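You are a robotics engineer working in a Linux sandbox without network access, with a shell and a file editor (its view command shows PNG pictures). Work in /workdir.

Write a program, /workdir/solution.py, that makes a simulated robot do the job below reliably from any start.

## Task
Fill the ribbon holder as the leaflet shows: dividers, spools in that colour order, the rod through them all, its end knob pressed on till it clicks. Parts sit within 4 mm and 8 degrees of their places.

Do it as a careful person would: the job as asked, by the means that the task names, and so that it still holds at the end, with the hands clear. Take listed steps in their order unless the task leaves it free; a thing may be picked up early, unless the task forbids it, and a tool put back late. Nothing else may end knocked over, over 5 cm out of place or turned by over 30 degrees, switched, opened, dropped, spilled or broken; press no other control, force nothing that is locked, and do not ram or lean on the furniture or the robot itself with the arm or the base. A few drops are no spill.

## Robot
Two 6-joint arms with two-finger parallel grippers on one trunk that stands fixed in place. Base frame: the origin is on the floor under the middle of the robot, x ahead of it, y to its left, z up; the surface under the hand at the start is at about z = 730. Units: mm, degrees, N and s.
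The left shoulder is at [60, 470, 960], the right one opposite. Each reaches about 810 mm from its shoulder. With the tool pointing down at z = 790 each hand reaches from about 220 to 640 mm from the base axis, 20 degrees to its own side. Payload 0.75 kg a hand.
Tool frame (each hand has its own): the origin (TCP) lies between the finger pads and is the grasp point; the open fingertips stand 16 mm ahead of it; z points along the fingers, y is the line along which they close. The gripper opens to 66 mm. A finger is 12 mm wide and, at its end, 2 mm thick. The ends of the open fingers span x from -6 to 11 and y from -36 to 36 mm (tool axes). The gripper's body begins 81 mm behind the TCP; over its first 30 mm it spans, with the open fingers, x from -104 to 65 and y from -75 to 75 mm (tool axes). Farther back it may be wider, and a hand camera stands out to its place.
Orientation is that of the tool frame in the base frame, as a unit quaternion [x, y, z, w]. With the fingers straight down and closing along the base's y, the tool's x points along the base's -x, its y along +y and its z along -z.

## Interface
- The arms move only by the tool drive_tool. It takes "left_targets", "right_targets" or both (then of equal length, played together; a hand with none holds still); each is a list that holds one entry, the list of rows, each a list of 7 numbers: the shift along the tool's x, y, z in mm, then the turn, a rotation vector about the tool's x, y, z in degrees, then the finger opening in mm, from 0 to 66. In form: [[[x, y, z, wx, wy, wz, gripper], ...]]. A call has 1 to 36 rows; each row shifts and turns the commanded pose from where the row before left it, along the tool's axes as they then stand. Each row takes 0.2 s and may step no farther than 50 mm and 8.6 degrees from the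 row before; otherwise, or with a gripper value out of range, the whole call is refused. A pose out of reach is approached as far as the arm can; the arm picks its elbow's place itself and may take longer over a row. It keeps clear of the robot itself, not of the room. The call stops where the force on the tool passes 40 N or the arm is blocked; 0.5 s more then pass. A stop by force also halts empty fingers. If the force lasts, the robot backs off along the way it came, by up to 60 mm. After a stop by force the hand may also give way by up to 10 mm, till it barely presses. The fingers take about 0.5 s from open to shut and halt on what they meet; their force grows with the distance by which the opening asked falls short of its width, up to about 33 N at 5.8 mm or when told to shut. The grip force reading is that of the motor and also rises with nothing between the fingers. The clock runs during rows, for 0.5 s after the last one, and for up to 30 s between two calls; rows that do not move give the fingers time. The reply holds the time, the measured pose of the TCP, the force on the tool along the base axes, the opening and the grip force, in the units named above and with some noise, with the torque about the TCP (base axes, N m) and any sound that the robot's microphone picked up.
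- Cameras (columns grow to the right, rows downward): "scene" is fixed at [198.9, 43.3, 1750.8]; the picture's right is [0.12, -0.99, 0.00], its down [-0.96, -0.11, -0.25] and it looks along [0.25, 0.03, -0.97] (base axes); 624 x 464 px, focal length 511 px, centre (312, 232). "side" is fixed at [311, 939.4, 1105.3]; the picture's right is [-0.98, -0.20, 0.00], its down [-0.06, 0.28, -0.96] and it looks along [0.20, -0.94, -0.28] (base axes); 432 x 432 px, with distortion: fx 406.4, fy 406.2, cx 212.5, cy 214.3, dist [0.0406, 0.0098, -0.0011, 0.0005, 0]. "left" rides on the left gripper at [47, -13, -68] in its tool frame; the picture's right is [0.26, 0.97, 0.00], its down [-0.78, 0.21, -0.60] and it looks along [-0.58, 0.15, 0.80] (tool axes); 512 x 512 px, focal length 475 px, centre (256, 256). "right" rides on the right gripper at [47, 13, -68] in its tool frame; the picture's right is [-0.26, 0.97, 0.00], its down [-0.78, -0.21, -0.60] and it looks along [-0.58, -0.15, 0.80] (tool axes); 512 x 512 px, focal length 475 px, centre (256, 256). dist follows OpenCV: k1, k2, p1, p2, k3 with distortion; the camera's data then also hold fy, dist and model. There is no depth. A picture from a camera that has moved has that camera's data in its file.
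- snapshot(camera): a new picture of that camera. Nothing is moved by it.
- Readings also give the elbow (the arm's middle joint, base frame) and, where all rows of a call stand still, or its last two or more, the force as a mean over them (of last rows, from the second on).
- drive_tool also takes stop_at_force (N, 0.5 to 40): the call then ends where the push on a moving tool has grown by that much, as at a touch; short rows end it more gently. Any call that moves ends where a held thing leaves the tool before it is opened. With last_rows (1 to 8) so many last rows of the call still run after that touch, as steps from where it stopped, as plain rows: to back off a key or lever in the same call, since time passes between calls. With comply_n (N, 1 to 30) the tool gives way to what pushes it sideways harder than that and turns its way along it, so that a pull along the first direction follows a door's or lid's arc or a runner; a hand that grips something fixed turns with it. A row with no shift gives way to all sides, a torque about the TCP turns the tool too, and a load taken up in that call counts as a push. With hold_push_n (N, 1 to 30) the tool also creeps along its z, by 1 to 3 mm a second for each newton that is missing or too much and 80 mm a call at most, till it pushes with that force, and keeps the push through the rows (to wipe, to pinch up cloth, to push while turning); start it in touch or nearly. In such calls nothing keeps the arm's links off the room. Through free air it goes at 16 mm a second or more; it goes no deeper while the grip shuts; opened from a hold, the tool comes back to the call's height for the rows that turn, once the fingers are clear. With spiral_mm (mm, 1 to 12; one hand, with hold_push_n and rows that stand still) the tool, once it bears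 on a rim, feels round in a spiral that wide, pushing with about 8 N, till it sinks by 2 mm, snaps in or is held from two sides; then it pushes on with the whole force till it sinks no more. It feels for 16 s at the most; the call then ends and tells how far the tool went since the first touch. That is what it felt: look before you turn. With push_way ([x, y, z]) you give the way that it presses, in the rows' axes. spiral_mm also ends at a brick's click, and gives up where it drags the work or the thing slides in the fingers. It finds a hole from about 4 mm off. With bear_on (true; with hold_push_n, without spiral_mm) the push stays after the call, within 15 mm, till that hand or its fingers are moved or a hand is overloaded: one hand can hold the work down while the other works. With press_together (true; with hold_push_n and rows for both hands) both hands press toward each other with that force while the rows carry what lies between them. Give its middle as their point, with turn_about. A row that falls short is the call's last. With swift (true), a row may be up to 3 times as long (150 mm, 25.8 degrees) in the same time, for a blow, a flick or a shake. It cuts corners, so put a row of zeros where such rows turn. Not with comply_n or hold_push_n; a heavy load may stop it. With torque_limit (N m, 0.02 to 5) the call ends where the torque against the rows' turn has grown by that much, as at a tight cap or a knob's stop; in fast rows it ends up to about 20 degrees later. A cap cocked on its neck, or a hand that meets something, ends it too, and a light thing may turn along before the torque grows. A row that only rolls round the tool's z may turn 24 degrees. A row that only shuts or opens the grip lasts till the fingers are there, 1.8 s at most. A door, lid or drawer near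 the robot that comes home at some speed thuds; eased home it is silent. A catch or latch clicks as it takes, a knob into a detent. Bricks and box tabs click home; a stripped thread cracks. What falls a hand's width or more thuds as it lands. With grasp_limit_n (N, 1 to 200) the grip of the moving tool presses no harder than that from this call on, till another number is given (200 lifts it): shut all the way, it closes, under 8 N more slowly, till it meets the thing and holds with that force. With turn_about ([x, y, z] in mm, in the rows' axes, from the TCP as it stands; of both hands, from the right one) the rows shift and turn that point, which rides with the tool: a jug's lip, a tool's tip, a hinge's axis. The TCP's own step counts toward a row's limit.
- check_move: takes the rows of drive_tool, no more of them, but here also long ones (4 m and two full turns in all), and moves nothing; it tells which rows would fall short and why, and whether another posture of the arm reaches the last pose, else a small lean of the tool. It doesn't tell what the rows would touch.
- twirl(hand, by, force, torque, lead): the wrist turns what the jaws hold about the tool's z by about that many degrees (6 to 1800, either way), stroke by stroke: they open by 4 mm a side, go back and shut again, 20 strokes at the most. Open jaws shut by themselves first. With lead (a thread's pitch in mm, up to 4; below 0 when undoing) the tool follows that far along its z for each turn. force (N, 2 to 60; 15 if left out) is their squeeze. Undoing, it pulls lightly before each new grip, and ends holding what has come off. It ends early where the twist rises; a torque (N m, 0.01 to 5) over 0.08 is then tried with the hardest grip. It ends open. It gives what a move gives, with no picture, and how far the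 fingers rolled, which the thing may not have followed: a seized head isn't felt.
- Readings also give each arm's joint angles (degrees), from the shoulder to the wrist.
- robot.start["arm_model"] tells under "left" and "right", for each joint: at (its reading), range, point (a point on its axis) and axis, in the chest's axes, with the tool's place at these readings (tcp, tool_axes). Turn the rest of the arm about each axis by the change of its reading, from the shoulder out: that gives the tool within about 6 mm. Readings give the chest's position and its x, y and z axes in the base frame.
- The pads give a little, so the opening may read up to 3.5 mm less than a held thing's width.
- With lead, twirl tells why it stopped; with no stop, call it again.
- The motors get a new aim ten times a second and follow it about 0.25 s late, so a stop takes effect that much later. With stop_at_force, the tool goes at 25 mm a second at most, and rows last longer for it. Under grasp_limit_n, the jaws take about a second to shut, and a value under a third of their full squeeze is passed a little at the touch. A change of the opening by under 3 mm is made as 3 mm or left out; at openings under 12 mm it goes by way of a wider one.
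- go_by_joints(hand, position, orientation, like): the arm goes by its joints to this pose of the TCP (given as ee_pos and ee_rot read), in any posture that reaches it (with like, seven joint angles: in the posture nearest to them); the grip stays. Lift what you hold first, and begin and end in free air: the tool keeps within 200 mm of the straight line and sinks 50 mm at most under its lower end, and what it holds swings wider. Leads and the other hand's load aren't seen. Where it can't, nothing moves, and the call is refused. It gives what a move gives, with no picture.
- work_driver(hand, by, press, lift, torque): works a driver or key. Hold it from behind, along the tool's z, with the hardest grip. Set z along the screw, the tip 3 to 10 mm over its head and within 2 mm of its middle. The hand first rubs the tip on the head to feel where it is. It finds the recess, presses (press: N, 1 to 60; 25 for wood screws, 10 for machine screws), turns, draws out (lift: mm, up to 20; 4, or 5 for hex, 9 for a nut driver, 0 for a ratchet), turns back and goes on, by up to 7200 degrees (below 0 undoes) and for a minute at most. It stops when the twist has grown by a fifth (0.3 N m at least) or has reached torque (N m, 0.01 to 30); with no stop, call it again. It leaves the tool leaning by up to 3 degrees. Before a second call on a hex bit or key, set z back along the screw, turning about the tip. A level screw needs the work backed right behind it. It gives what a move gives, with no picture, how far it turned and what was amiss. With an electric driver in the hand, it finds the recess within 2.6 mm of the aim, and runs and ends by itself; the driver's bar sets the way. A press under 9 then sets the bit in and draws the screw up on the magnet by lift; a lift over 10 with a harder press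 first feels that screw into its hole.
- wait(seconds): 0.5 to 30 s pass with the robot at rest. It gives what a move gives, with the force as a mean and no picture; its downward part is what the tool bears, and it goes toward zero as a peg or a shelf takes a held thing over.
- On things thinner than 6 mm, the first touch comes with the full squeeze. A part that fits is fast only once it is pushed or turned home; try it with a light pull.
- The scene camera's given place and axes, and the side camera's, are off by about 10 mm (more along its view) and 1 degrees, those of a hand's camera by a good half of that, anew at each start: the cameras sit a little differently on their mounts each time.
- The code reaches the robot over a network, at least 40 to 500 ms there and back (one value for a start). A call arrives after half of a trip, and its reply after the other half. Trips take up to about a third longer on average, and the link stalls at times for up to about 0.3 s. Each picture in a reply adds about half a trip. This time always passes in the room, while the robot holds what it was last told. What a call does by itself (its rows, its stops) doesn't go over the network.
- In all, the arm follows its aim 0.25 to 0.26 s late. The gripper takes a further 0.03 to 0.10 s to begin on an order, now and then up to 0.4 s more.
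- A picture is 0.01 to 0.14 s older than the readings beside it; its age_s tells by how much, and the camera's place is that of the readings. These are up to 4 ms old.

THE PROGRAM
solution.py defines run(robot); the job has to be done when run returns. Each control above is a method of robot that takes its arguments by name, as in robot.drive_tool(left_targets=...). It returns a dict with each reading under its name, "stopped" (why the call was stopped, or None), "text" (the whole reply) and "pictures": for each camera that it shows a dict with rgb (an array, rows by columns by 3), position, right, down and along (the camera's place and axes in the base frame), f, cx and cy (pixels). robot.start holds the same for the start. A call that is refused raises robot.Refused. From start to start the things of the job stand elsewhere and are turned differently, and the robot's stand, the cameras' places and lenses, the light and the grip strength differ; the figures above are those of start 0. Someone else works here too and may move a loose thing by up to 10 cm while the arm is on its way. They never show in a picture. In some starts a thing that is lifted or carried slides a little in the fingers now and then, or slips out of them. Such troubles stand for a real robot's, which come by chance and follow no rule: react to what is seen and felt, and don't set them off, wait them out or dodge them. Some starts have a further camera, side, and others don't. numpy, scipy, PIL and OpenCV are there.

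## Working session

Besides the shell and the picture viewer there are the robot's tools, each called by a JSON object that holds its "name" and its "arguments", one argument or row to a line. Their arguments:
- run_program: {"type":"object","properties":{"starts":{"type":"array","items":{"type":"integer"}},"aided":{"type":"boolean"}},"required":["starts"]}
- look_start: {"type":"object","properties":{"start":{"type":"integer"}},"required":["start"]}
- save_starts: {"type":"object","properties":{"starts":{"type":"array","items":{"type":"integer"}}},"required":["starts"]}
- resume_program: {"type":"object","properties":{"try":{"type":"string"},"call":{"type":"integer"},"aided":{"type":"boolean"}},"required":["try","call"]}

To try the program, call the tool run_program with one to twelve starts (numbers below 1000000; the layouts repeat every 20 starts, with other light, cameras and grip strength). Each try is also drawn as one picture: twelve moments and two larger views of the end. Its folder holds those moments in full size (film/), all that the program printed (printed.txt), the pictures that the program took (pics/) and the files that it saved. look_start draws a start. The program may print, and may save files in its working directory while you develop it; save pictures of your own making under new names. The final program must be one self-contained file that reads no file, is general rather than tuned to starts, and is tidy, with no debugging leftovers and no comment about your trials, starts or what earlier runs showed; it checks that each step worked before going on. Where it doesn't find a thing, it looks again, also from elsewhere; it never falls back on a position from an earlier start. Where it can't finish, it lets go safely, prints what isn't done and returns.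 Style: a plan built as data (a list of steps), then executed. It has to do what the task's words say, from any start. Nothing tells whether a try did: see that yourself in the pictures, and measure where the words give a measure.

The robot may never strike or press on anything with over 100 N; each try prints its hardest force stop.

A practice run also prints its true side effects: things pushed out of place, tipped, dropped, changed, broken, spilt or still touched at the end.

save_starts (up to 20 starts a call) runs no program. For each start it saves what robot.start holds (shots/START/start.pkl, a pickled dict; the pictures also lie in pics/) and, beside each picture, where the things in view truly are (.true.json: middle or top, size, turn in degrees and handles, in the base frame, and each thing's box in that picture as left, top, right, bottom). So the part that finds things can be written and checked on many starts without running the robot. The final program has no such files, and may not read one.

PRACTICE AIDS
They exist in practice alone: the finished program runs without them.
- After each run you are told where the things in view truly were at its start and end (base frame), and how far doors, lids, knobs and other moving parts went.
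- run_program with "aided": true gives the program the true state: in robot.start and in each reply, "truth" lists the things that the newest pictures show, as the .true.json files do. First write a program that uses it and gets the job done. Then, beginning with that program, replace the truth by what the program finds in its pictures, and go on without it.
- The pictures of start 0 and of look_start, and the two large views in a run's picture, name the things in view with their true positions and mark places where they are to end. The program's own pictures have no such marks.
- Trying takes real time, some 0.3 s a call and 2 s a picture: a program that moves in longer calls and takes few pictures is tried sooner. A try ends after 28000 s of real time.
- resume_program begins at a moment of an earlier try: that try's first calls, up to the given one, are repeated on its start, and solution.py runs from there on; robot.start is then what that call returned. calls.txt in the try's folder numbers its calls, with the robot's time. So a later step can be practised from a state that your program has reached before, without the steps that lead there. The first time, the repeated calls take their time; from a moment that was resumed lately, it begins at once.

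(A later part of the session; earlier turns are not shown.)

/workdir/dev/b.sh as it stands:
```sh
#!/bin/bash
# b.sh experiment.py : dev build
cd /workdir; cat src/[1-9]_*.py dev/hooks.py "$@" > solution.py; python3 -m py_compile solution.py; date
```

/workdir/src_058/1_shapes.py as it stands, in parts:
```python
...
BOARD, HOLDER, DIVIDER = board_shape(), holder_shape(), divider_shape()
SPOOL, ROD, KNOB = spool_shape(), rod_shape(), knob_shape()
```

```bash
cd /workdir; cat src/1_shapes.py | cut -c1-200; sed -n 22,40p src/5_handling.py
```

```text
"""Fill the ribbon holder: dividers, spools, rod and end knob.

Everything is placed in the bench frame, whose origin is the middle of the mat on
the work board (x away from the robot, y to the left, z up). Units: mm, degrees, N.
Poses are 4x4 matrices. Parts are found by fitting their edges to pictures.
"""
import functools
import itertools
from collections import deque, namedtuple

import cv2
import numpy as np
from numpy.linalg import inv, norm
from scipy.spatial.transform import Rotation


class Trouble(Exception):
    """A step did not work out."""


# ------------------------------------------------------------------ poses

def frame(rotation, position):
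    pose = np.eye(4)
    pose[:3, :3] = Rotation.from_matrix(rotation).as_matrix()
    pose[:3, 3] = position
    return pose


def shift(x=0.0, y=0.0, z=0.0):
    pose = np.eye(4)
    pose[:3, 3] = x, y, z
    return pose


def turn(x=0.0, y=0.0, z=0.0):
    pose = np.eye(4)
    pose[:3, :3] = cv2.Rodrigues(np.radians([x, y, z], dtype=float))[0]
    return pose


def carry(pose, points):
    return np.asarray(points, float) @ pose[:3, :3].T + pose[:3, 3]


def twist(to, start):
    """Shift and rotation vector, in outer axes, that lead from one pose to another."""
    spin = Rotation.from_matrix(to[:3, :3] @ start[:3, :3].T).as_rotvec(degrees=True)
    return np.r_[to[:3, 3] - start[:3, 3], spin]


def nudge(pose, step, pivot=None):
    """The pose after a twist about a pivot (by default its own origin)."""
    pivot = pose[:3, 3] if pivot is None else pivot
    return shift(*(pivot + step[:3])) @ turn(*step[3:]) @ shift(*-pivot) @ pose


def unit(vectors):
    return vectors / (norm(vectors, axis=-1, keepdims=True) + 1e-12)


# ------------------------------------------------------------------ shapes

class Shape:
    """Edges to look for in pictures, and convex solids that hide them."""

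    SPACING = 1.0

    def __init__(self):
        self.strokes, self.solids, self.drums, self.corners, self.skin = [], [], [], [], []

    def line(self, a, b, drawn=True):
        a, b = np.array(a, float), np.array(b, float)
        count = max(1, round(norm(b - a) / self.SPACING) - 1)
        share = (np.arange(count)[:, None] + 1) / (count + 1)
        self.strokes.append((a + share * (b - a), np.tile(unit(b - a), (count, 1)), np.zeros((count, 3)), drawn))

    def loop(self, corners):
        for a, b in zip(corners, np.roll(corners, 1, axis=0)):
            self.line(a, b)

    def ring(self, centre, radius, axis=1, flush=True):
        """A circle. One that lies flush in a face is of no use when that face is seen at a graze."""
        angle = np.arange(0, 2 * np.pi, self.SPACING / radius)[:, None]
        u, v = np.eye(3)[(axis + 1) % 3], np.eye(3)[(axis + 2) % 3]
        self.strokes.append((centre + radius * (np.cos(angle) * u + np.sin(angle) * v),
                             np.cos(angle) * v - np.sin(angle) * u, np.tile(flush * np.eye(3)[axis], (len(angle), 1)), True))

    def prism(self, outline, axis, low, high, edged=True):
        near, far = (np.insert(np.array(outline, float), axis, end, 1) for end in (low, high))
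        way = np.eye(3)[axis]
        normals = np.vstack([unit(np.cross(np.roll(near, -1, 0) - near, way)), way, way])
        anchors = np.vstack([near, near[:1], far[:1]])
        normals *= np.sign(((anchors - (near + far).mean(0) / 2) * normals).sum(1))[:, None]
        self.solids.append((normals, (normals * anchors).sum(1)))
        self.corners += [near, far]
        self.skin += list(np.linspace(near, far, int((high - low) / 4) + 2))
        for i in range(len(near) if edged else 0):
            for a, b in ((near[i], near[i - 1]), (far[i], far[i - 1]), (near[i], far[i])):
                self.line(a, b, drawn=False)

    def box(self, x, y, z):
        self.prism([(x[0], y[0]), (x[1], y[0]), (x[1], y[1]), (x[0], y[1])], 2, *z)

    def drum(self, radius, low, high, axis=1, rims=()):
        angle = np.arange(20) * np.pi / 10
        self.prism(radius * np.c_[np.cos(angle), np.sin(angle)], axis, low, high, edged=False)
        way = np.eye(3)[axis]
        self.drums.append((way, radius, np.arange(low + 1, high - 0.5, self.SPACING)))
        for place, rim in rims:
            self.ring(way * place, rim, axis, flush=rim < 0.9 * radius)

    def finish(self):
        """Drop the edges that lie inside the shape or between flush faces."""
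        points, ways, faces = (np.vstack([stroke[k] for stroke in self.strokes]) for k in range(3))
        drawn = np.concatenate([np.full(len(stroke[0]), stroke[3]) for stroke in self.strokes])
        u = unit(np.cross(ways, [0.31, 0.57, 0.76]))[:, None]
        angle = np.arange(36)[:, None] * np.pi / 18
        probes = points[:, None] + 0.1 * (np.cos(angle) * u + np.sin(angle) * np.cross(ways[:, None], u))
        inside = np.zeros(probes.shape[:2], bool)
        for normals, offsets in self.solids:
            inside |= (probes @ normals.T <= offsets + 1e-6).all(-1)
        filled = inside.sum(1)
        keep = drawn | ((abs(filled - 18) > 1) & (filled < 35))
        self.points, self.ways, self.faces = points[keep], ways[keep], faces[keep]
        self.corners = np.vstack(self.corners or [self.points])
        self.skin = np.vstack([*self.skin, self.points[::3]])
        self.middle = (self.corners.min(0) + self.corners.max(0)) / 2
        self.radius = norm(self.corners - self.middle, axis=1).max()
        return self

    def edges(self, eye):
        """Points on the edges and their directions, with the outlines of round faces."""
        plain = abs((unit(eye - self.points) * self.faces).sum(1)) >= 0.22 * self.faces.sum(1)
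        points, ways = [self.points[plain]], [self.ways[plain]]
        for way, radius, places in self.drums:
            out = eye - way * (eye @ way)
            ratio = min(radius / norm(out), 0.99)
            for side in (-1, 1):
                offset = ratio * unit(out) + side * np.sqrt(1 - ratio ** 2) * np.cross(way, unit(out))
                points.append(places[:, None] * way + radius * offset)
                ways.append(np.tile(way, (len(places), 1)))
        return np.vstack(points), np.vstack(ways)

    def depths(self, points):
        """How deep points lie inside the shape; below 0 for those outside."""
        return np.max([(offsets - points @ normals.T).min(1) for normals, offsets in self.solids], axis=0)

    def meets(self, points, margins):
        """Whether any of these points comes within its margin of the shape."""
        near = norm(points - self.middle, axis=1) < self.radius + margins
        return near.any() and (self.depths(points[near]) > -margins[near]).any()

    def hides(self, eye, points):
        rays = points - eye
        hidden = np.zeros(len(points), bool)
        near = np.flatnonzero(norm(np.cross(unit(rays), self.middle - eye), axis=1) < self.radius)
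        for normals, offsets in self.solids if len(near) else ():
            slope = rays[near] @ normals.T + 1e-12
            reach = (offsets - 0.08 - normals @ eye) / slope
            hidden[near] |= np.where(slope < 0, reach, 0).max(1) < np.where(slope > 0, reach, 1).min(1)
        return hidden


BOARD_X, BOARD_Y = (-215.2, 133.5), (-360, 360)
MAT_X, MAT_Y, MAT_TOP = 65.4, 105, 0.8
HOLDER_END, HOLDER_WALL, HOLDER_FLOOR, HOLDER_SIDE, HOLDER_TOP = 76, 7.9, 8, 25.8, 53
HOLE_HEIGHT = 35.1
GROOVES = (42, 14, -14, -42)
BAYS = (56, 28, 0, -28, -56)
RACK_X, RACK_SLOTS = 40, (-190, -230, -270, -310)
RAILS_X, RAILS_Y = -110, (-330, -70)
STAND_X, STAND_Y, STAND_HEIGHT = -130, 200, 18.5
DIVIDER_HEIGHT = 41
SPOOL_RADIUS, SPOOL_HALF = 27, 9
ROD_SHAFT, ROD_TIP = 142, 164
KNOB_RADIUS, KNOB_HEIGHT = 10.8, 18  # the rod's head is as large
KNOB_LIP = 4.2  # how far from home the knob's catch begins
FINGER_END = 16


def board_shape():
    """The work board with its mat, divider rack, spool rails and rod stand."""
    shape = Shape()
    (x0, x1), (y0, y1) = BOARD_X, BOARD_Y
    shape.loop([(x0, y0, 0), (x1, y0, 0), (x1, y1, 0), (x0, y1, 0)])
    shape.loop([(x * MAT_X, y * MAT_Y, MAT_TOP) for x, y in ((-1, -1), (1, -1), (1, 1), (-1, 1))])
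    ends = [RACK_SLOTS[0] + 15] + [y + gap for y in RACK_SLOTS for gap in (2.8, -2.8)] + [RACK_SLOTS[-1] - 15]
    for side in (-1, 1):
        for high, low in zip(ends[::2], ends[1::2]):
            shape.box((RACK_X + side * 14, RACK_X + side * 26), (low, high), (0, 13.8))
        shape.box((RAILS_X + side * 19.2, RAILS_X + side * 28.8), RAILS_Y, (0, 6.3))
        for y in (STAND_Y - 50, STAND_Y + 50):
            shape.box((STAND_X + side * 5.2, STAND_X + side * 15), (y - 4, y + 4), (0, 20))
        shape.box((STAND_X - 5.2, STAND_X + 5.2), (STAND_Y + side * 46, STAND_Y + side * 54), (0, 13.7))
    return shape.finish()


def holder_shape():
    """Origin under its middle; the rod runs along y and enters at the +y end."""
    shape = Shape()
    inner = HOLDER_END - HOLDER_WALL
    ends = [inner] + [y + gap for y in GROOVES for gap in (2.6, -2.6)] + [-inner]
    for side, hole in ((1, 5.4), (-1, 3.6)):
        faces = sorted([side * inner, side * HOLDER_END])
        shape.prism([(-36, 0), (36, 0), (36, 47.9), (0, HOLDER_TOP), (-36, 47.9)], 1, *faces)
        for y in faces:
            shape.ring((0, y, HOLE_HEIGHT), hole)
        shape.box((side * 31.9, side * 36), (-inner, inner), (0, HOLDER_SIDE))
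        for high, low in zip(ends[::2], ends[1::2]):
            shape.box((side * 28, side * 31.9), (low, high), (HOLDER_FLOOR, HOLDER_SIDE))
    shape.box((-31.9, 31.9), (-inner, inner), (0, HOLDER_FLOOR))
    return shape.finish()


def divider_shape():
    """Origin in the middle of its lower edge; its faces look along y."""
    shape = Shape()
    top = DIVIDER_HEIGHT - 0.3
    shape.prism([(-30.9, 0), (30.9, 0), (30.9, 29.7), (20, top), (-20, top), (-30.9, 29.7)], 1, -1.95, 1.95)
    for y in (-1.95, 1.95):
        shape.ring((0, y, 26.8), 6.2)
    return shape.finish()


def spool_shape():
    """Origin in its middle; its axis is y."""
    shape = Shape()
    shape.drum(26, -7.9, 7.9)
    for side in (-1, 1):
        face = side * SPOOL_HALF
        rims = [(face, rim) for rim in (SPOOL_RADIUS, 23, 15.1, 7.9)] + [(side * 7.9, SPOOL_RADIUS)]
        shape.drum(SPOOL_RADIUS, *sorted([side * 7.9, face]), rims=rims)
    return shape.finish()


def rod_shape():
    """Origin under its head; the tip points along -y."""
    shape = Shape()
    shape.drum(11, 1.5, 16, rims=[(0.4, 10.6), (16.5, 10.7)])
    shape.drum(4.5, -ROD_SHAFT + 1, 1.5)
    shape.drum(2.9, -ROD_TIP + 2, -ROD_SHAFT - 1, rims=[(-ROD_TIP + 1, 2.2)])
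    return shape.finish()


def knob_shape():
    """Origin at the mouth of its hole; the dome looks along z."""
    shape = Shape()
    shape.drum(KNOB_RADIUS, 0, 16.7, axis=2, rims=[(-0.1, 3.4), (0.2, 10.7), (16.7, 10.72)])
    return shape.finish()


def finger_corner(opening, side, back, near, outer):
    """A corner of a finger's cross-section, so far back from its end (tool frame)."""
    x = 5.05 + 0.19 * back if near else -5.05 - 0.358 * back
    y = opening / 2 + 0.1 * back + outer * (1.85 + 0.347 * back)
    return np.array([x, side * y, FINGER_END - back])


def fingers_shape(opening):
    """The edges of both fingers that stand out against the background."""
    shape = Shape()
    for side in (-1, 1):
        shape.line(finger_corner(opening, side, 0, False, 0), finger_corner(opening, side, 0, True, 0))
        for near in (False, True):
            shape.line(*(finger_corner(opening, side, back, near, near) for back in (0, 50)))
    return shape.finish()


@functools.cache
def hand_points(opening):
    """Points that outline the fingers, their slide and what stands out on both sides of it (tool frame)."""
    fingers = itertools.product((-1, 1), range(0, 67, 6), (0, 1), (0, 1))
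    slide = itertools.product(range(-33, 34, 11), range(-75, 76, 15), (-78, -110))
    camera = itertools.product((40, 52, 65), range(-28, 29, 14), (-64, -84))
    housing = itertools.product(range(-104, -40, 12), range(-24, 25, 12), (-88, -125))
    return np.array([*(finger_corner(opening, *corner) for corner in fingers), *slide, *camera, *housing], float)


BOARD, HOLDER, DIVIDER = board_shape(), holder_shape(), divider_shape()
SPOOL, ROD, KNOB = spool_shape(), rod_shape(), knob_shape()

LEANS = (10, 15, 20, 25, 30, 35)
TIPPING = (50, -45, 45, 55, -40, -50, 60, 70, -70, 80, -80, 90)
# The grips with which parts are fitted, then those that serve only to move them or stand them up; the best first.
FITTING = {
    DIVIDER: [pinch(shift(-13, 0, 21), 4, lean, 0) for lean in LEANS],
    SPOOL: [pinch(shift(z=SPOOL_RADIUS - 9), 18, lean, 0) for lean in LEANS],
    ROD: [pinch(shift(y=11) @ turn(z=-90), 22, lean, 8) for lean in (25, 30, 35)],
    KNOB: [pinch(shift(z=10.5), 22, -35, 6.5)],
}
MOVING = {
    DIVIDER: [*FITTING[DIVIDER], *(pinch(shift(z=26), 4, lean, 0) for lean in (0, -15, -30, 45)),
              *(skim(shift(z=20.4) @ turn(x=90), 41, lean, lean) for lean in (0, 15, -15, 30, -30)),
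              *(skim(shift(z=17) @ turn(z=90), 62, lean, 90 - abs(lean)) for lean in (*TIPPING, 110, -110, 130, -130))],
    SPOOL: [*FITTING[SPOOL], *(pinch(turn(z=90), 53, lean, 5) for lean in (*TIPPING, 20, 0))],
    ROD: [*FITTING[ROD], *(pinch(shift(y=y) @ turn(z=spin), 9, 0, 5) for y in (-50, -90, -15) for spin in (90, -90))],
    KNOB: [pinch(shift(z=9.5), 22, lean, 5.5) for lean in (*LEANS, 0, *range(-10, -181, -10), *range(40, 180, 10))],
}
# The turns that leave a part looking the same.
LIKENESSES = {
```

```bash
cd /workdir; grep -E "INSPECT|NIP|SEATED .* spool|VERDICT" runs/062_start223/dev.txt | cut -c1-260; grep -n -B22 -A3 "TROUBLE" runs/062_start227/dev.txt | cut -c1-200
```

```text
[c194 t308] SEATED red spool [ 1.3 -1.1  0.4 -0.  -0.  -0.8] holder [-0.5  0.8  0.8  0.   0.  -1.4]
[c222 t351] SEATED orange spool [2.5 0.2 0.3 0.  0.  0.6] holder [-0.4  1.1  0.8  0.   0.  -1.4]
[c248 t388] SEATED yellow spool [ 2.2 -0.1  0.6 -0.1 -0.   0.6] holder [-0.6  1.3  0.8  0.   0.  -1.5]
[c274 t423] SEATED green spool [-3.9 -0.1  0.5 -0.3 -0.   0.5] holder [-0.7  1.1  0.8  0.   0.  -1.5]
[c300 t459] SEATED purple spool [-3.2 -0.4  1.6 -0.  -0.  -1. ] holder [-0.8 -0.1  0.8  0.   0.  -1.3]
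[c305 t470] INSPECT [2.1 2.6 0.5] [2.9 2.6 0.3] [1.7 1.7 0.8] [-3.7  1.5  0.3] [-4.1  0.6  1.4] [75.4 75.1 57.7 89.9 90.6 95.6 90.6 87.  93.8  0.  73.1]
[c305 t470] NIP red 2.1 2.6
[c329 t498] SEATED red spool [-2.9 -1.6  1.1 -0.2 -0.   0.1] holder [-0.8 -2.4  0.8  0.   0.  -1.3]
[c329 t498] NIP orange 2.9 2.6
[c353 t525] SEATED orange spool [ 0.3 -1.   0.8  0.   0.  -0.4] holder [-0.7 -2.3  0.8  0.   0.  -1.3]
[c353 t525] NIP yellow 1.7 1.7
[c377 t554] SEATED yellow spool [-1.3 -0.1  0.8  0.1  0.  -0.7] holder [-0.7 -2.5  0.8  0.   0.  -1.4]
[c508 t752] INSPECT [-3.8 -2.1  0.9] [-1.8 -0.9  0.7] [-3.7 -0.8  0.4] [-3.7  1.2  0.8] [-4.  -0.3  1.3] [65.4 90.9 51.  89.8 97.1 92.  93.3 97.4 92.6 45.5  0. ]
[c508 t752] NIP red -3.8 -2.1
[c532 t780] SEATED red spool [-3.   1.2  1.3  0.6  0.1 -0.2] holder [ 4.1 -0.5  0.8  0.   0.  -4.6]
[c535 t785] VERDICT div 0.5 spool 3.7 spool y [ 1.  -1.1 -0.1  1.7 -0.3] x [-1.8 -1.8 -2.  -3.2 -3.2] rod [ -0.3   4.  774. ] knob [ -0.3 -85.2 774. ] tilts [90, 90, 90, 90, 90, 0, 0, 0, 0]
226-[c381 t599]   creep 2.0 [0 0] [0.5 0.6 2.1] trim [0. 0.] [-5.5  8.   1.4]
227-[c382 t600]   creep 2.0 [0 0] [ 0.1 -0.1  2.4] trim [0.4 0.4] [ 2.6 -2.3 -1.9]
228-[c383 t600]   look l n340 sup0.93 dtool [-0.1  0.1 -0.3 -0.  -0.1 -0.1] board:61/1.00 holder:279/0.91 d4:51/0.81 yellow:25/0.84 green:164/0.97 HELD 165/0.96 [-0.1  0.1  0.1 -0.1 -0.1 -0.1]
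229-[c384 t602]   creep -0.5 [0 0] [ 0.8 -0.5  1.3] trim [0.4 0.4] [-0.8 -0.7  6.6]
230-[c391 t611]   look l n1096 sup0.90 dtool [-0.7  1.4  0.8 -0.1 -0.2 -0. ] board:154/0.99 holder:942/0.88 d2:48/0.80 d3:67/0.82 d4:92/0.63 orange:38/0.88 yellow:118/0.97 green:160/0.93 purple:141/0.
231-[c391 t611] SEATED purple spool [-1.3  1.6  0.3 -0.1  0.  -0. ] holder [ 0.4 -1.5  0.8  0.   0.   0.6]
232-[c391 t611] CHECKPOINT lay_spoolpurple
233-[c393 t615]   look l n1293 sup0.89 dtool [-0.9  0.2 -1.4 -0.  -0.1  0. ] board:192/0.95 holder:1101/0.88 d1:52/0.85 d2:79/0.78 d3:44/0.78 d4:42/0.66 red:94/0.97 orange:142/0.93 yellow:141/0.85 gre
234-[c394 t615]   look l n1294 sup0.89 dtool [-0.1  0.  -0.2  0.   0.   0. ] board:191/0.95 holder:1103/0.88 d1:53/0.85 d2:79/0.78 d3:44/0.74 d4:42/0.64 red:92/0.93 orange:142/0.96 yellow:141/0.85 gre
235-[c394 t615] INSPECT [-3.7  0.7  0.9] [1.5 0.9 0.5] [-1.5 -1.3  0.9] [-0.7 -0.4  0.1] [-1.6  1.7  0.2] [84.7 77.8 73.7 63.7 93.5 96.2 84.7 85.7 93.4  0.   0. ]
236-[c394 t615] NIP purple -1.6 1.7
237-[c397 t621]   look l n707 sup0.94 dtool [ 1.2 -1.3 -0.3  0.   0.1 -0.1] board:59/1.00 holder:648/0.93 d3:31/0.77 d4:51/0.69 yellow:87/0.91 green:226/0.98 purple:183/0.99 
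238-[c398 t623]   creep 12.0 [-1.6  1.2] [-1.2  1.4 12.2] trim [0. 0.] [-0.7  0.5  3. ]
239-[c399 t624]   creep 9.0 [-1.6  1.2] [-2.   1.3  8.4] trim [0.3 0.1] [ 4.8 -4.5  0.9]
240-[c400 t624]   look l n672 sup0.95 dtool [-0.1 -0.3 -0.4 -0.  -0.1 -0.1] board:57/1.00 holder:615/0.95 d3:18/0.71 d4:60/0.80 yellow:42/0.93 green:211/0.97 purple:208/1.00 
241-[c401 t626]   creep 6.0 [-1.6  1.2] [-1.6 -0.1  6.6] trim [0.  0.2] [-7.4  7.5  1.4]
242-[c402 t627]   creep 3.0 [-1.6  1.2] [-2.8  2.2 -0.6] trim [ 0.1 -0.7] [ 2.3 -3.5  2.2]
243-[c403 t627]   look l n668 sup0.93 dtool [-0.3  0.1 -0.2 -0.  -0.2 -0.2] board:59/1.00 holder:609/0.92 d3:15/0.81 d4:66/0.82 yellow:23/0.88 green:189/0.93 purple:235/0.94 
244-[c404 t629]   creep 0.0 [-1.6  1.2] [-1.2  0.7  0.5] trim [-0.8  0. ] [-7.3  8.3  1.4]
245-[c406 t630]   TEXT stopped in row 1 (left hand): the force on the tool passed its limit at 40 N (the readings are from after the stop); the commanded pose is now the measured one ['stopped in row 
246-[c407 t631]   gap 18.3
247-[c408 t631]   look l n386 sup0.93 dtool [ 0.1  0.   0.1  0.1  0.1 -0.1] board:59/1.00 holder:327/0.92 d4:57/0.82 yellow:39/0.95 green:179/0.96 HELD 160/0.98 [-1.  -0.3  5.3  0.7 -2.3  1.1]
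248:[c409 t634] TROUBLE centre the spools in their bays the purple spool slipped out of the fingers
249-[c412 t639] find_holder [-0.3 -0.6  0.8  0.   0.   0.6] 0.78054833
250-[c414 t645]   look l n921 sup0.85 dtool [-0.6  1.1  0.8 -0.1 -0.1 -0.1] board:182/0.96 holder:739/0.83 d3:55/0.81 d4:71/0.87 yellow:66/0.90 green:191/0.90 
251-[c414 t645] LOCATE purple spool [  8.8 -62.5  15. ] [  3.8 -59.1  35.4  -1.4   0.1 179.1] 173 1.00 1.5
```

```bash
cd /workdir; cat dev/inject.py tmp/cfg.py; cat dev/sum2.sh; cat dev/hooks.py
```

```text
INJ = dict(rng=None, plan={})
_pick = Handler.pick
def pick(self, part, hold):
    plan = INJ['plan'].get(part.name)
    if not plan or plan.pop(0) is None: return _pick(self, part, hold)
    arm = hold.arm; h = INJ['rng'].uniform(*INJ['h'])
    self.make_way(arm)
    self.grasp(part, hold, 40 * retreat(hold.pose @ hold.grip.tool))
    part.rides_on = None
    side = INJ['rng'].normal(size=3) * [1, 1, 0] * h / 12
    arm.move((shift(*min(h, 20) * retreat(arm.tool)) @ arm.tool, 7), (shift(*h * retreat(arm.tool) + side) @ arm.tool, FAST), ease=False)
    say('INJECT', part.name, 'h %.0f' % h)
    arm.held = None; arm.opening = min(arm.width + 12, 66); arm.drive([arm.command])
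    arm.opening = 0; arm.held = part; arm.drive([arm.command])
Handler.pick = pick
def run(robot):
    robot = Rec(robot)
    rng = INJ['rng'] = np.random.default_rng(int(abs(robot.start['left_ee_pos'][0]) * 10) + SEED); INJ['h'] = HEIGHTS
    job = Job(robot)
    for part in job.parts:
        if rng.random() < SHARE[part.shape]: INJ['plan'][part.name] = [None, 1] if rng.random() < 0.35 and part.shape is DIVIDER else [1]
    try:
        failed = False
        for step in PLAN[:STEPS]:
            if failed and step.action not in (Job.slot_divider, Job.lay_spool): break
            if not carry_out(job, step):
                failed = True; say('FAILED', step.text); print('FAILED', step.text); carry_out(job, PLAN[-1])
        job.stand_clear(); verdict(robot)
    except Exception: say(traceback.format_exc()); print('CRASH', traceback.format_exc()[-300:])
SEED=0; HEIGHTS=(15,60); STEPS=99; SHARE={DIVIDER:0.7,SPOOL:0.5,ROD:1,KNOB:1}
import builtins
def print(*a, **k):
    if k or not str(a[0]).startswith('Trying'): builtins.print(*a, **k)
#!/bin/bash
# sum2.sh RUN : what became of injected drops
cd /workdir
for d in $(ls -dv runs/$1_*); do echo "== $d"
grep -E "INJECT|TROUBLE|LOCATE|DRAG|FAILED|Error|VERDICT|heard: [^s]|route .* width (62|41|53|9) " $d/dev.txt | grep -v "slipped out" | sed -E "s/ t[0-9]+\]/]/; s/, tilts.*//; s/ spool y.*//; s/ tool \[.*//; s/TROUBLE .* (grooves|bay|left|clicks) the/T/; s/LOCATE ([a-z0-9 ]*) \[[^]]*\]/L \1/; s/ +/ /g; s/TEXT None//" | cut -c1-100 | tr '\n' ';' | cut -c1-${2:-2500}; echo
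done

# ---------------- dev hooks
import pickle, time, os
np.set_printoptions(suppress=True, linewidth=200, precision=1)
DEV = dict(n=0, calls=0, log=[], truth=None, t=0)
def say(*a):
    with open('dev.txt', 'a') as f: print('[c%d t%.0f]' % (DEV['calls'], DEV['t']), *a, file=f)
class Rec:
    def __init__(s, robot): s.r = robot; s.start = DEV['start'] = robot.start; s.Refused = robot.Refused
    def __getattr__(s, name):
        if name.startswith('__') or name == 'r': raise AttributeError(name)
        f = getattr(s.r, name)
        def call(**kw):
            r = f(**kw); DEV['calls'] += 1; DEV['t'] = r.get('clock', DEV['t'])
            if name == 'snapshot': DEV['shot'] = r['pictures'][kw['camera']]
            if r.get('truth'): DEV['truth'] = r['truth']
            extra = [l for l in r['text'].split('\n') if not l.startswith(('left', 'right', 'chest', 'clock', 'stops so far'))]
            if name != 'snapshot' and (extra or r['stopped']): say('  TEXT', r['stopped'], extra)
            return r
        return call
    def __getstate__(s): return {}
def overlay(fits, label):
    p = fits[-1].picture; keep = p.camera
    im = (255 * (p.rgb[:, :, ::-1] / 255) ** .75).astype(np.uint8).copy()
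    for fit in fits:
        p.camera = fit.camera
        if len(fit.points) >= 8:
            px = p.project(fit.points); off, w = p.find_edges(px, fit.normals, 3)
            for q, a, o in zip(px, w, off):
                cv2.circle(im, tuple((q * 16).astype(int)), 14, (255, 0, 0) if a < .2 else (0, 255, 0) if abs(o) < 1 else (0, 0, 255), -1, cv2.LINE_AA, 4)
    p.camera = keep
    if im.shape[0] == im.shape[1]: im = im[::-1, ::-1].copy()
    cv2.putText(im, label, (3, 18), 0, .65, (0, 255, 255), 2)
    cv2.imwrite('v%03d.jpg' % DEV['calls'], im, [1, 88])
_fit_init = Fit.__init__
FITS = []
def _fit(self, *a, **k): _fit_init(self, *a, **k); FITS.append(self)
Fit.__init__ = _fit
_look = Bench.look
def look(self, arm, *a, **k):
    FITS.clear(); T0 = arm.tool; h0 = arm.hold; e0 = arm.errors.copy()
    try: return _look(self, arm, *a, **k)
    finally:
        if FITS:
            f = FITS[-1]; f = ([x for x in FITS if x.things[1:] and x.things[1].seen == self.holder.seen and x.things[1].support == self.holder.support] or [f])[-1]; held = [x for x in FITS[:-1] if len(x.things) == 1]; held = [x for x in held if x.things[0].pose is arm.hold] or held[:1]
            say('  look', arm.side[0], 'n%d sup%.2f' % (len(f.points), f.support), 'dtool', twist(arm.tool, T0),
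                ' '.join('%s:%d/%.2f' % (t.name.replace('divider ', 'd').replace(' spool', ''), t.seen, t.support) for t in f.things if t.seen > 10),
                ('HELD %d/%.2f %s' % (held[0].things[0].seen, held[0].things[0].support, twist(arm.hold, h0))) if held and arm.held else '')
            overlay(held + [f], '%d %s' % (DEV['calls'], arm.side))
            if DEV.get('keep'): pickle.dump(dict(shot=DEV['shot'], side=arm.side, mount=arm.mount, gap=arm.gap, fits=[dict(camera=x.camera, things=[(t.name, t.pose, t.seen, t.support) for t in x.things]) for x in held + [f]]), open('k%03d.pkl' % DEV['calls'], 'wb'))
Bench.look = look
def P(pose): return twist(pose, np.eye(4))
def things_of(b): return [b.holder] + b.parts
def checkpoint(bench, name):
    name += '2' * os.path.exists('cp_%s.pkl' % name); say('CHECKPOINT', name)
    th = things_of(bench)
    arms = [{k: (th.index(v) if k in ('held', 'released') and v is not None else v) for k, v in a.__dict__.items() if k not in ('robot', 'chain')} for a in bench.arms]
    plain = lambda d: {k: v for k, v in d.items() if isinstance(v, (np.ndarray, int, float, str, tuple, bool, type(None))) and not (isinstance(v, tuple) and v and isinstance(v[0], Arm))}
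    pickle.dump(dict(start=DEV['start'], arms=arms, things=[plain(t.__dict__) for t in th], bench=plain(bench.__dict__), calls=DEV['calls']), open('cp_%s.pkl' % name, 'wb'))
def restore(robot, path):
    d = pickle.load(open(path, 'rb')); robot.start = DEV['start'] = d['start']; DEV['calls'] = d['calls']
    bench = Job(robot); th = things_of(bench)
    for a, x in zip(bench.arms, d['arms']):
        a.__dict__.update(x); a.held = None if x['held'] is None else th[x['held']]; a.released = None if x.get('released') is None else th[x['released']]
    for t, x in zip(th, d['things']): t.__dict__.update(x)
    bench.__dict__.update(d['bench']); bench.holder.pose[2, 3] = MAT_TOP
    return bench

def resume(robot, paths):
    """Pick the checkpoint whose joints match the present readings."""
    now = robot.start
    for path in paths:
        d = pickle.load(open('/workdir/runs/' + path, 'rb'))
        if all(abs(np.array(a['reply'][a['side'] + '_ee_pos']) - now[a['side'] + '_ee_pos']).max() < 3 for a in d['arms']):
            job = restore(robot, '/workdir/runs/' + path); DEV['t'] = now['clock']; say('RESUMED', path)
            for arm in job.arms: arm.take(now)
            return job
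    raise SystemExit('no checkpoint')

_drive = Arm.drive
def drive(self, commands, **o):
    r = _drive(self, commands, **o)
    with open('joints.txt', 'a') as f: print(DEV['calls'], int(self.side == 'left'), *np.r_[self.command, self.joints, self.force, self.reply[self.side + '_torque'], self.chain.forward(self.joints)[1].ravel()].round(4), file=f)
    return r
Arm.drive = drive

_follow = Arm.follow
def follow(self, path, free=True):
    q0 = self.joints
    try: return _follow(self, path, free)
    finally:
        if path is not None:
            ways = np.zeros(6)
            for a, b in zip(path, path[1:]): ways = np.clip(ways + (b - a) / 0.08, -1, 1)
            with open('moves.txt', 'a') as f: print(DEV['calls'], int(self.side == 'left'), int(free), int(bool(self.held)), len(path), *np.r_[q0, path[-1], ways, self.command, self.joints, self.chain.forward(self.joints)[1].ravel()].round(4), file=f)
Arm.follow = follow


_identify = identify
def identify(part, picture, point, screens):
    camera = picture.camera
    pickle.dump(dict(shot=DEV['shot'], covered=np.packbits(picture.covered), camera=camera, point=point, name=part.name, last=part.last_pose,
                     screens=[(t.name, t.pose) for t in screens], truth=DEV['truth']), open('id%03d.pkl' % DEV['calls'], 'wb'))
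    found = _identify(part, picture, point, screens)
    overlay([Fit(picture, camera, [found.copy(doubt=np.zeros(6))], screens=screens)], 'ID %d %.2f' % (DEV['calls'], found.support))
    return found
```

```bash
cd /workdir; cat src/2_vision.py | cut -c1-200
```

```text
# ------------------------------------------------------------------ pictures

class Picture:
    """A camera's picture, ready for edge searches."""

    BINS = 8

    def __init__(self, shot):
        self.rgb = np.ascontiguousarray(shot["rgb"])
        self.given = frame(np.array([shot["right"], shot["down"], shot["along"]], float).T, shot["position"])
        self.focal = np.array([shot["f"], shot.get("fy", shot["f"])], float)
        self.centre = np.array([shot["cx"], shot["cy"]], float) - 0.5
        if shot.get("dist") is not None:
            lens = np.array([[self.focal[0], 0, self.centre[0]], [0, self.focal[1], self.centre[1]], [0, 0, 1]])
            self.rgb = cv2.undistort(self.rgb, lens, np.array(shot["dist"], float))
        self.size = np.array(self.rgb.shape[1::-1])
        gain = 185 / max(np.percentile(self.rgb.max(2), 85), 60)
        self.light = cv2.GaussianBlur((self.rgb * np.float32(gain)) ** 2, (0, 0), 0.8)
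        self.covered = np.zeros(self.rgb.shape[:2], np.uint8)
        self.camera = self.given
        self.distances = None

    def project(self, points):
        local = carry(inv(self.camera), points)
        return local[..., :2] / np.maximum(local[..., 2:], 4) * self.focal + self.centre

    def on_level(self, pixels, height):
        """Where the rays through these pixels meet a level plane."""
        flat = (np.asarray(pixels, float) - self.centre) / self.focal
        rays = np.concatenate([flat, np.ones_like(flat[..., :1])], -1) @ self.camera[:3, :3].T
        return self.camera[:3, 3] + rays * (height - self.camera[2, 3]) / np.minimum(rays[..., 2:], -1e-6)

    def cover(self, points):
        """Keep the outline of these points out of later searches."""
        hull = cv2.convexHull(self.project(points).round().astype(np.int32))
        cv2.polylines(cv2.fillConvexPoly(self.covered, hull, 1), [hull], True, 1, 9)

    def cover_fingers(self, mount, opening):
        self.camera = mount
        for side in (-1, 1):
            self.cover([finger_corner(opening, side, *k) for k in itertools.product((0, 62), (0, 1), (0, 1))])

    def shows(self, pixels):
        spot = np.clip(pixels, 0, self.size - 1).round().astype(int)
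        inside = ((pixels > 3) & (pixels < self.size - 4)).all(-1)
        return inside & (self.covered[spot[..., 1], spot[..., 0]] == 0)

    def edge_distances(self):
        """For each direction, every pixel's distance from the nearest edge that runs that way."""
        if self.distances is None:
            smooth = cv2.GaussianBlur(np.sqrt(self.light), (0, 0), 0.8)
            dx, dy = cv2.Sobel(smooth, -1, 1, 0), cv2.Sobel(smooth, -1, 0, 1)
            best = (dx ** 2 + dy ** 2).argmax(2)[..., None]
            dx, dy = (np.take_along_axis(d, best, 2)[..., 0] for d in (dx, dy))
            edge = cv2.Canny(dx.astype(np.int16), dy.astype(np.int16), 20, 36, L2gradient=True) > 0
            edge &= self.covered == 0
            way = np.arctan2(dy, dx) / np.pi * self.BINS
            self.distances = np.array([
                cv2.distanceTransform(
                    np.uint8(~(edge & (abs((way - k + self.BINS / 2) % self.BINS - self.BINS / 2) < 0.95))),
                    cv2.DIST_L2, 3)
                for k in range(self.BINS)]).clip(0, self.size.max())
        return self.distances

    def find_edges(self, pixels, normals, reach):
        """Offsets along the normals to the likeliest edges, and how clear these are."""
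        steps = np.arange(-reach - 1.5, reach + 1.6, 0.5)
        profile = 0
        for along in (-2, -1, 0, 1, 2):
            spots = pixels[:, None] + steps[:, None] * normals[:, None] + along * normals[:, None, ::-1] * [1, -1]
            profile = profile + cv2.remap(self.light, np.float32(spots), None, cv2.INTER_LINEAR,
                                          borderMode=cv2.BORDER_REPLICATE) / 5
        slope = norm(profile[:, 4:] - profile[:, :-4], axis=2)
        contrast = norm(np.sqrt(profile[:, 5:-1]) - np.sqrt(profile[:, 1:-5]), axis=2)
        before, peak, after, steps = slope[:, :-2], slope[:, 1:-1], slope[:, 2:], steps[3:-3]
        merit = ((peak >= before) & (peak > after)) * np.minimum(contrast, 35) * np.exp(-(steps / reach) ** 2)
        pick = np.arange(len(pixels)), merit.argmax(1)
        bend = np.minimum(before[pick] - 2 * peak[pick] + after[pick], -1e-6)
        offsets = steps[pick[1]] + 0.25 * np.clip((before[pick] - after[pick]) / bend, -1, 1)
        return offsets, np.clip((contrast[pick] - 5) / 14, 0, 1) * (merit[pick] > 0)


class Thing:
    """A shape at a pose, with the doubt about that pose.

    The doubt is given along and about the axes of the hinge, by default the bench's at the thing's origin.
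    A thing that rides on another moves with it, and counts toward how well the other is seen.
    """

    def __init__(self, name, shape, pose, doubt=(0, 0, 0, 0, 0, 0), hinge=None, rides_on=None):
        self.name, self.shape, self.pose = name, shape, pose
        self.doubt, self.hinge, self.rides_on = np.array(doubt, float), hinge, rides_on
        self.seen = 0
        self.support = 0.0

    def copy(self, pose=None, doubt=None):
        return Thing(self.name, self.shape, self.pose if pose is None else pose,
                     self.doubt if doubt is None else doubt, self.hinge, self.rides_on)

    def spread(self):
        """The twists that unit errors give, and the point that they turn about."""
        hinge = shift(*self.pose[:3, 3]) if self.hinge is None else self.hinge
        return (np.kron(np.eye(2), hinge[:3, :3]) * self.doubt)[:, self.doubt > 0], hinge[:3, 3]


class Fit:
    """Moves the camera and the things, each within its doubt, till their edges match a picture.

    The camera's doubt is a matrix that takes independent unit errors to a twist about the pivot.
    The things passed in are not changed: the fitted copies are in `things`. Screens only hide.
    """

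    NOISE = 0.8
    STRIDE = 6
    random = np.random.default_rng(0)

    def __init__(self, picture, camera, things, spread=None, pivot=None, screens=()):
        self.picture, self.screens = picture, screens
        self.things = [thing.copy() for thing in things]
        self.starts = [camera] + [thing.pose for thing in things]
        own = np.zeros((6, 0)) if spread is None else spread, camera[:3, 3] if pivot is None else pivot
        self.spreads, self.pivots = zip(own, *(thing.spread() for thing in things))
        self.moves = np.array([[False] + [mover is None or mover.name in (thing.name, thing.rides_on) for thing in things]
                               for mover in [None, *things]])
        ends = np.cumsum([0] + [spread.shape[1] for spread in self.spreads])
        self.blocks = [slice(a, b) for a, b in zip(ends, ends[1:])]
        self.errors = np.zeros(ends[-1])
        self.covariance = np.eye(ends[-1])
        self.matches = self.support = 0.0
        self.place()
        self.sample()
        if len(self.points) >= 8:
            self.solve()

    def solve(self):
        loose = [k for k in range(1, len(self.blocks)) if self.sway(k, self.moves[k, self.owners]) > 4]
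        firm = ~self.moves[loose].any(0)[self.owners]
        self.search(0, firm if firm.sum() > 120 else np.ones_like(firm))
        for k in loose:
            self.search(k, self.moves[k, self.owners])
        for reach in (6, 4, 3, 2):
            self.refine(reach)

    def place(self):
        steps = [nudge(np.eye(4), spread @ self.errors[block], pivot)
                 for spread, block, pivot in zip(self.spreads, self.blocks, self.pivots)]
        self.camera = self.picture.camera = steps[0] @ self.starts[0]
        for k, thing in enumerate(self.things, 1):
            thing.pose = self.starts[k]
            for mover in np.flatnonzero(self.moves[:, k])[:0:-1]:
                thing.pose = steps[mover] @ thing.pose

    def sample(self):
        """Choose evenly spaced edge points that the camera can see."""
        picture, eye = self.picture, self.camera[:3, 3]
        found = []
        for k, thing in enumerate(self.things, 1):
            points, ways = thing.shape.edges(carry(inv(thing.pose), eye))
            points = carry(thing.pose, points)
            pixels = picture.project(points)
            along = picture.project(points + Shape.SPACING * ways @ thing.pose[:3, :3].T) - pixels
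            keep = np.arange(len(points)) * 0.618034 % 1 < norm(along, axis=1) / self.STRIDE
            keep &= picture.shows(pixels) & ((points - eye) @ self.camera[:3, 2] > 15)
            found.append((points[keep], unit(along[keep])[:, ::-1] * [-1, 1], np.full(keep.sum(), k)))
        points, normals, owners = (np.concatenate(column) for column in zip(*found))
        clear = np.ones(len(points), bool)
        for thing in (*self.things, *self.screens):
            back = inv(thing.pose)
            clear[clear] = ~thing.shape.hides(carry(back, eye), carry(back, points[clear]))
        self.points, self.normals, self.owners = points[clear], normals[clear], owners[clear]

    def slopes(self, k, chosen):
        """How far the chosen edges move across themselves for each unit error of block k."""
        points = self.points[chosen]
        local = carry(inv(self.camera), points)
        across = self.normals[chosen] * self.picture.focal / local[:, 2:]
        pull = np.c_[across, -(across * local[:, :2]).sum(1) / local[:, 2]] @ self.camera[:3, :3].T
        rows = np.c_[pull, np.radians(np.cross(points - self.pivots[k], pull))] @ self.spreads[k]
        return rows if k else -rows

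    def sway(self, k, chosen):
        return np.sqrt((self.slopes(k, chosen) ** 2).sum(1).mean()) if chosen.sum() >= 8 else 0.0

    def search(self, k, chosen):
        """Coarse-to-fine random search over block k, scored by nearness to the picture's edges."""
        sway = self.sway(k, chosen)
        if sway < 2:
            return
        chosen = self.random.permutation(np.flatnonzero(chosen))[:220]
        _, gains, modes = np.linalg.svd(self.slopes(k, chosen) / np.sqrt(len(chosen)), full_matrices=False)
        modes, gains = modes[gains > 0.3], gains[gains > 0.3]
        distances = self.picture.edge_distances()
        normals = self.normals[chosen]
        bins = np.round(np.arctan2(normals[:, 1], normals[:, 0]) / np.pi * Picture.BINS).astype(int) % Picture.BINS
        arms = self.points[chosen] - self.pivots[k]
        now = self.errors[self.blocks[k]]

        def score(trials, blur):
            steps = trials @ modes @ self.spreads[k].T * (1 if k else -1)
            spins = Rotation.from_rotvec(steps[:, 3:], degrees=True).as_matrix()
            pixels = self.picture.project(arms @ spins.transpose(0, 2, 1) + (steps[:, :3] + self.pivots[k])[:, None])
            spot = np.clip(pixels, 0, self.picture.size - 1).round().astype(int)
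            match = 1 / (1 + (distances[bins, spot[..., 1], spot[..., 0]] / blur) ** 2)
            match = np.where(self.picture.shows(pixels), match, 0.3).mean(1)
            return match - 0.003 * ((now + trials @ modes) ** 2).sum(1)

        blur = max(2.0, sway / 4)
        trials = 1.3 * self.random.standard_normal((int(min(120 * sway, 3000)), len(gains)))
        trials[0] = 0
        while True:
            trials = trials[np.argsort(-score(trials, blur))]
            if blur < 1.6:
                break
            seeds = []
            while len(trials) and len(seeds) < (16 if blur > 3 else 6):
                seeds.append(trials[0])
                trials = trials[norm((trials - trials[0]) * gains, axis=1) > blur]
            scatter = self.random.standard_normal((60, len(seeds), len(gains))) * np.minimum(0.6 * blur / gains, 0.7)
            scatter[0] = 0
            trials = (np.array(seeds) + scatter).reshape(-1, len(gains))
            blur *= 0.65
        self.errors[self.blocks[k]] = now + trials[0] @ modes
        self.place()
        self.sample()

    def refine(self, reach):
        """One round of robust least squares on the edges found within reach."""
        if len(self.points) < 8:
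            return
        offsets, clarity = self.picture.find_edges(self.picture.project(self.points), self.normals, reach)
        rows = np.zeros((len(offsets), len(self.errors)))
        for k, block in enumerate(self.blocks):
            chosen = self.moves[k, self.owners]
            rows[chosen, block] = self.slopes(k, chosen)
        step = np.zeros(len(self.errors))
        for width in (0.6, 0.4, 0.25):
            weights = clarity / (1 + ((offsets - rows @ step) / (width * reach)) ** 2) / (self.NOISE * reach / 2) ** 2
            self.covariance = inv(rows.T @ (rows * weights[:, None]) + np.eye(len(step)))
            step = self.covariance @ (rows.T @ (weights * offsets) - self.errors)
        leeway = np.clip(0.33 * self.picture.focal[0] / norm(self.points - self.camera[:3, 3], axis=1), 1, 1.7)
        matched = np.minimum(2 * clarity, 1) * (abs(offsets - rows @ step) < leeway)
        for k, thing in enumerate(self.things, 1):
            own = matched[self.moves[k, self.owners]]
            thing.seen, thing.support = len(own), own.sum() / max(len(own), 1)
        self.matches, self.support = matched.sum(), matched.mean()
        self.errors += step
        self.place()
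        if reach > 2:
            self.sample()

    def camera_error(self):
        """The camera's unit errors as fitted, and a square root of what doubt about them is left."""
        block = self.blocks[0]
        return self.errors[block], np.linalg.cholesky(self.covariance[block, block])
```

```bash
cd /workdir; cat > tmp/cfg.py <<'EOF'
SEED=3; HEIGHTS=(20,80); STEPS=6; SHARE={DIVIDER:0,SPOOL:1,ROD:0,KNOB:0}
PLAN = PLAN[:1] + PLAN[5:]
import builtins
def print(*a, **k):
    if k or not str(a[0]).startswith('Trying'): builtins.print(*a, **k)
EOF
dev/b.sh dev/full.py tmp/cfg.py dev/inject.py
```

```text
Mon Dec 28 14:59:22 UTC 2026
```

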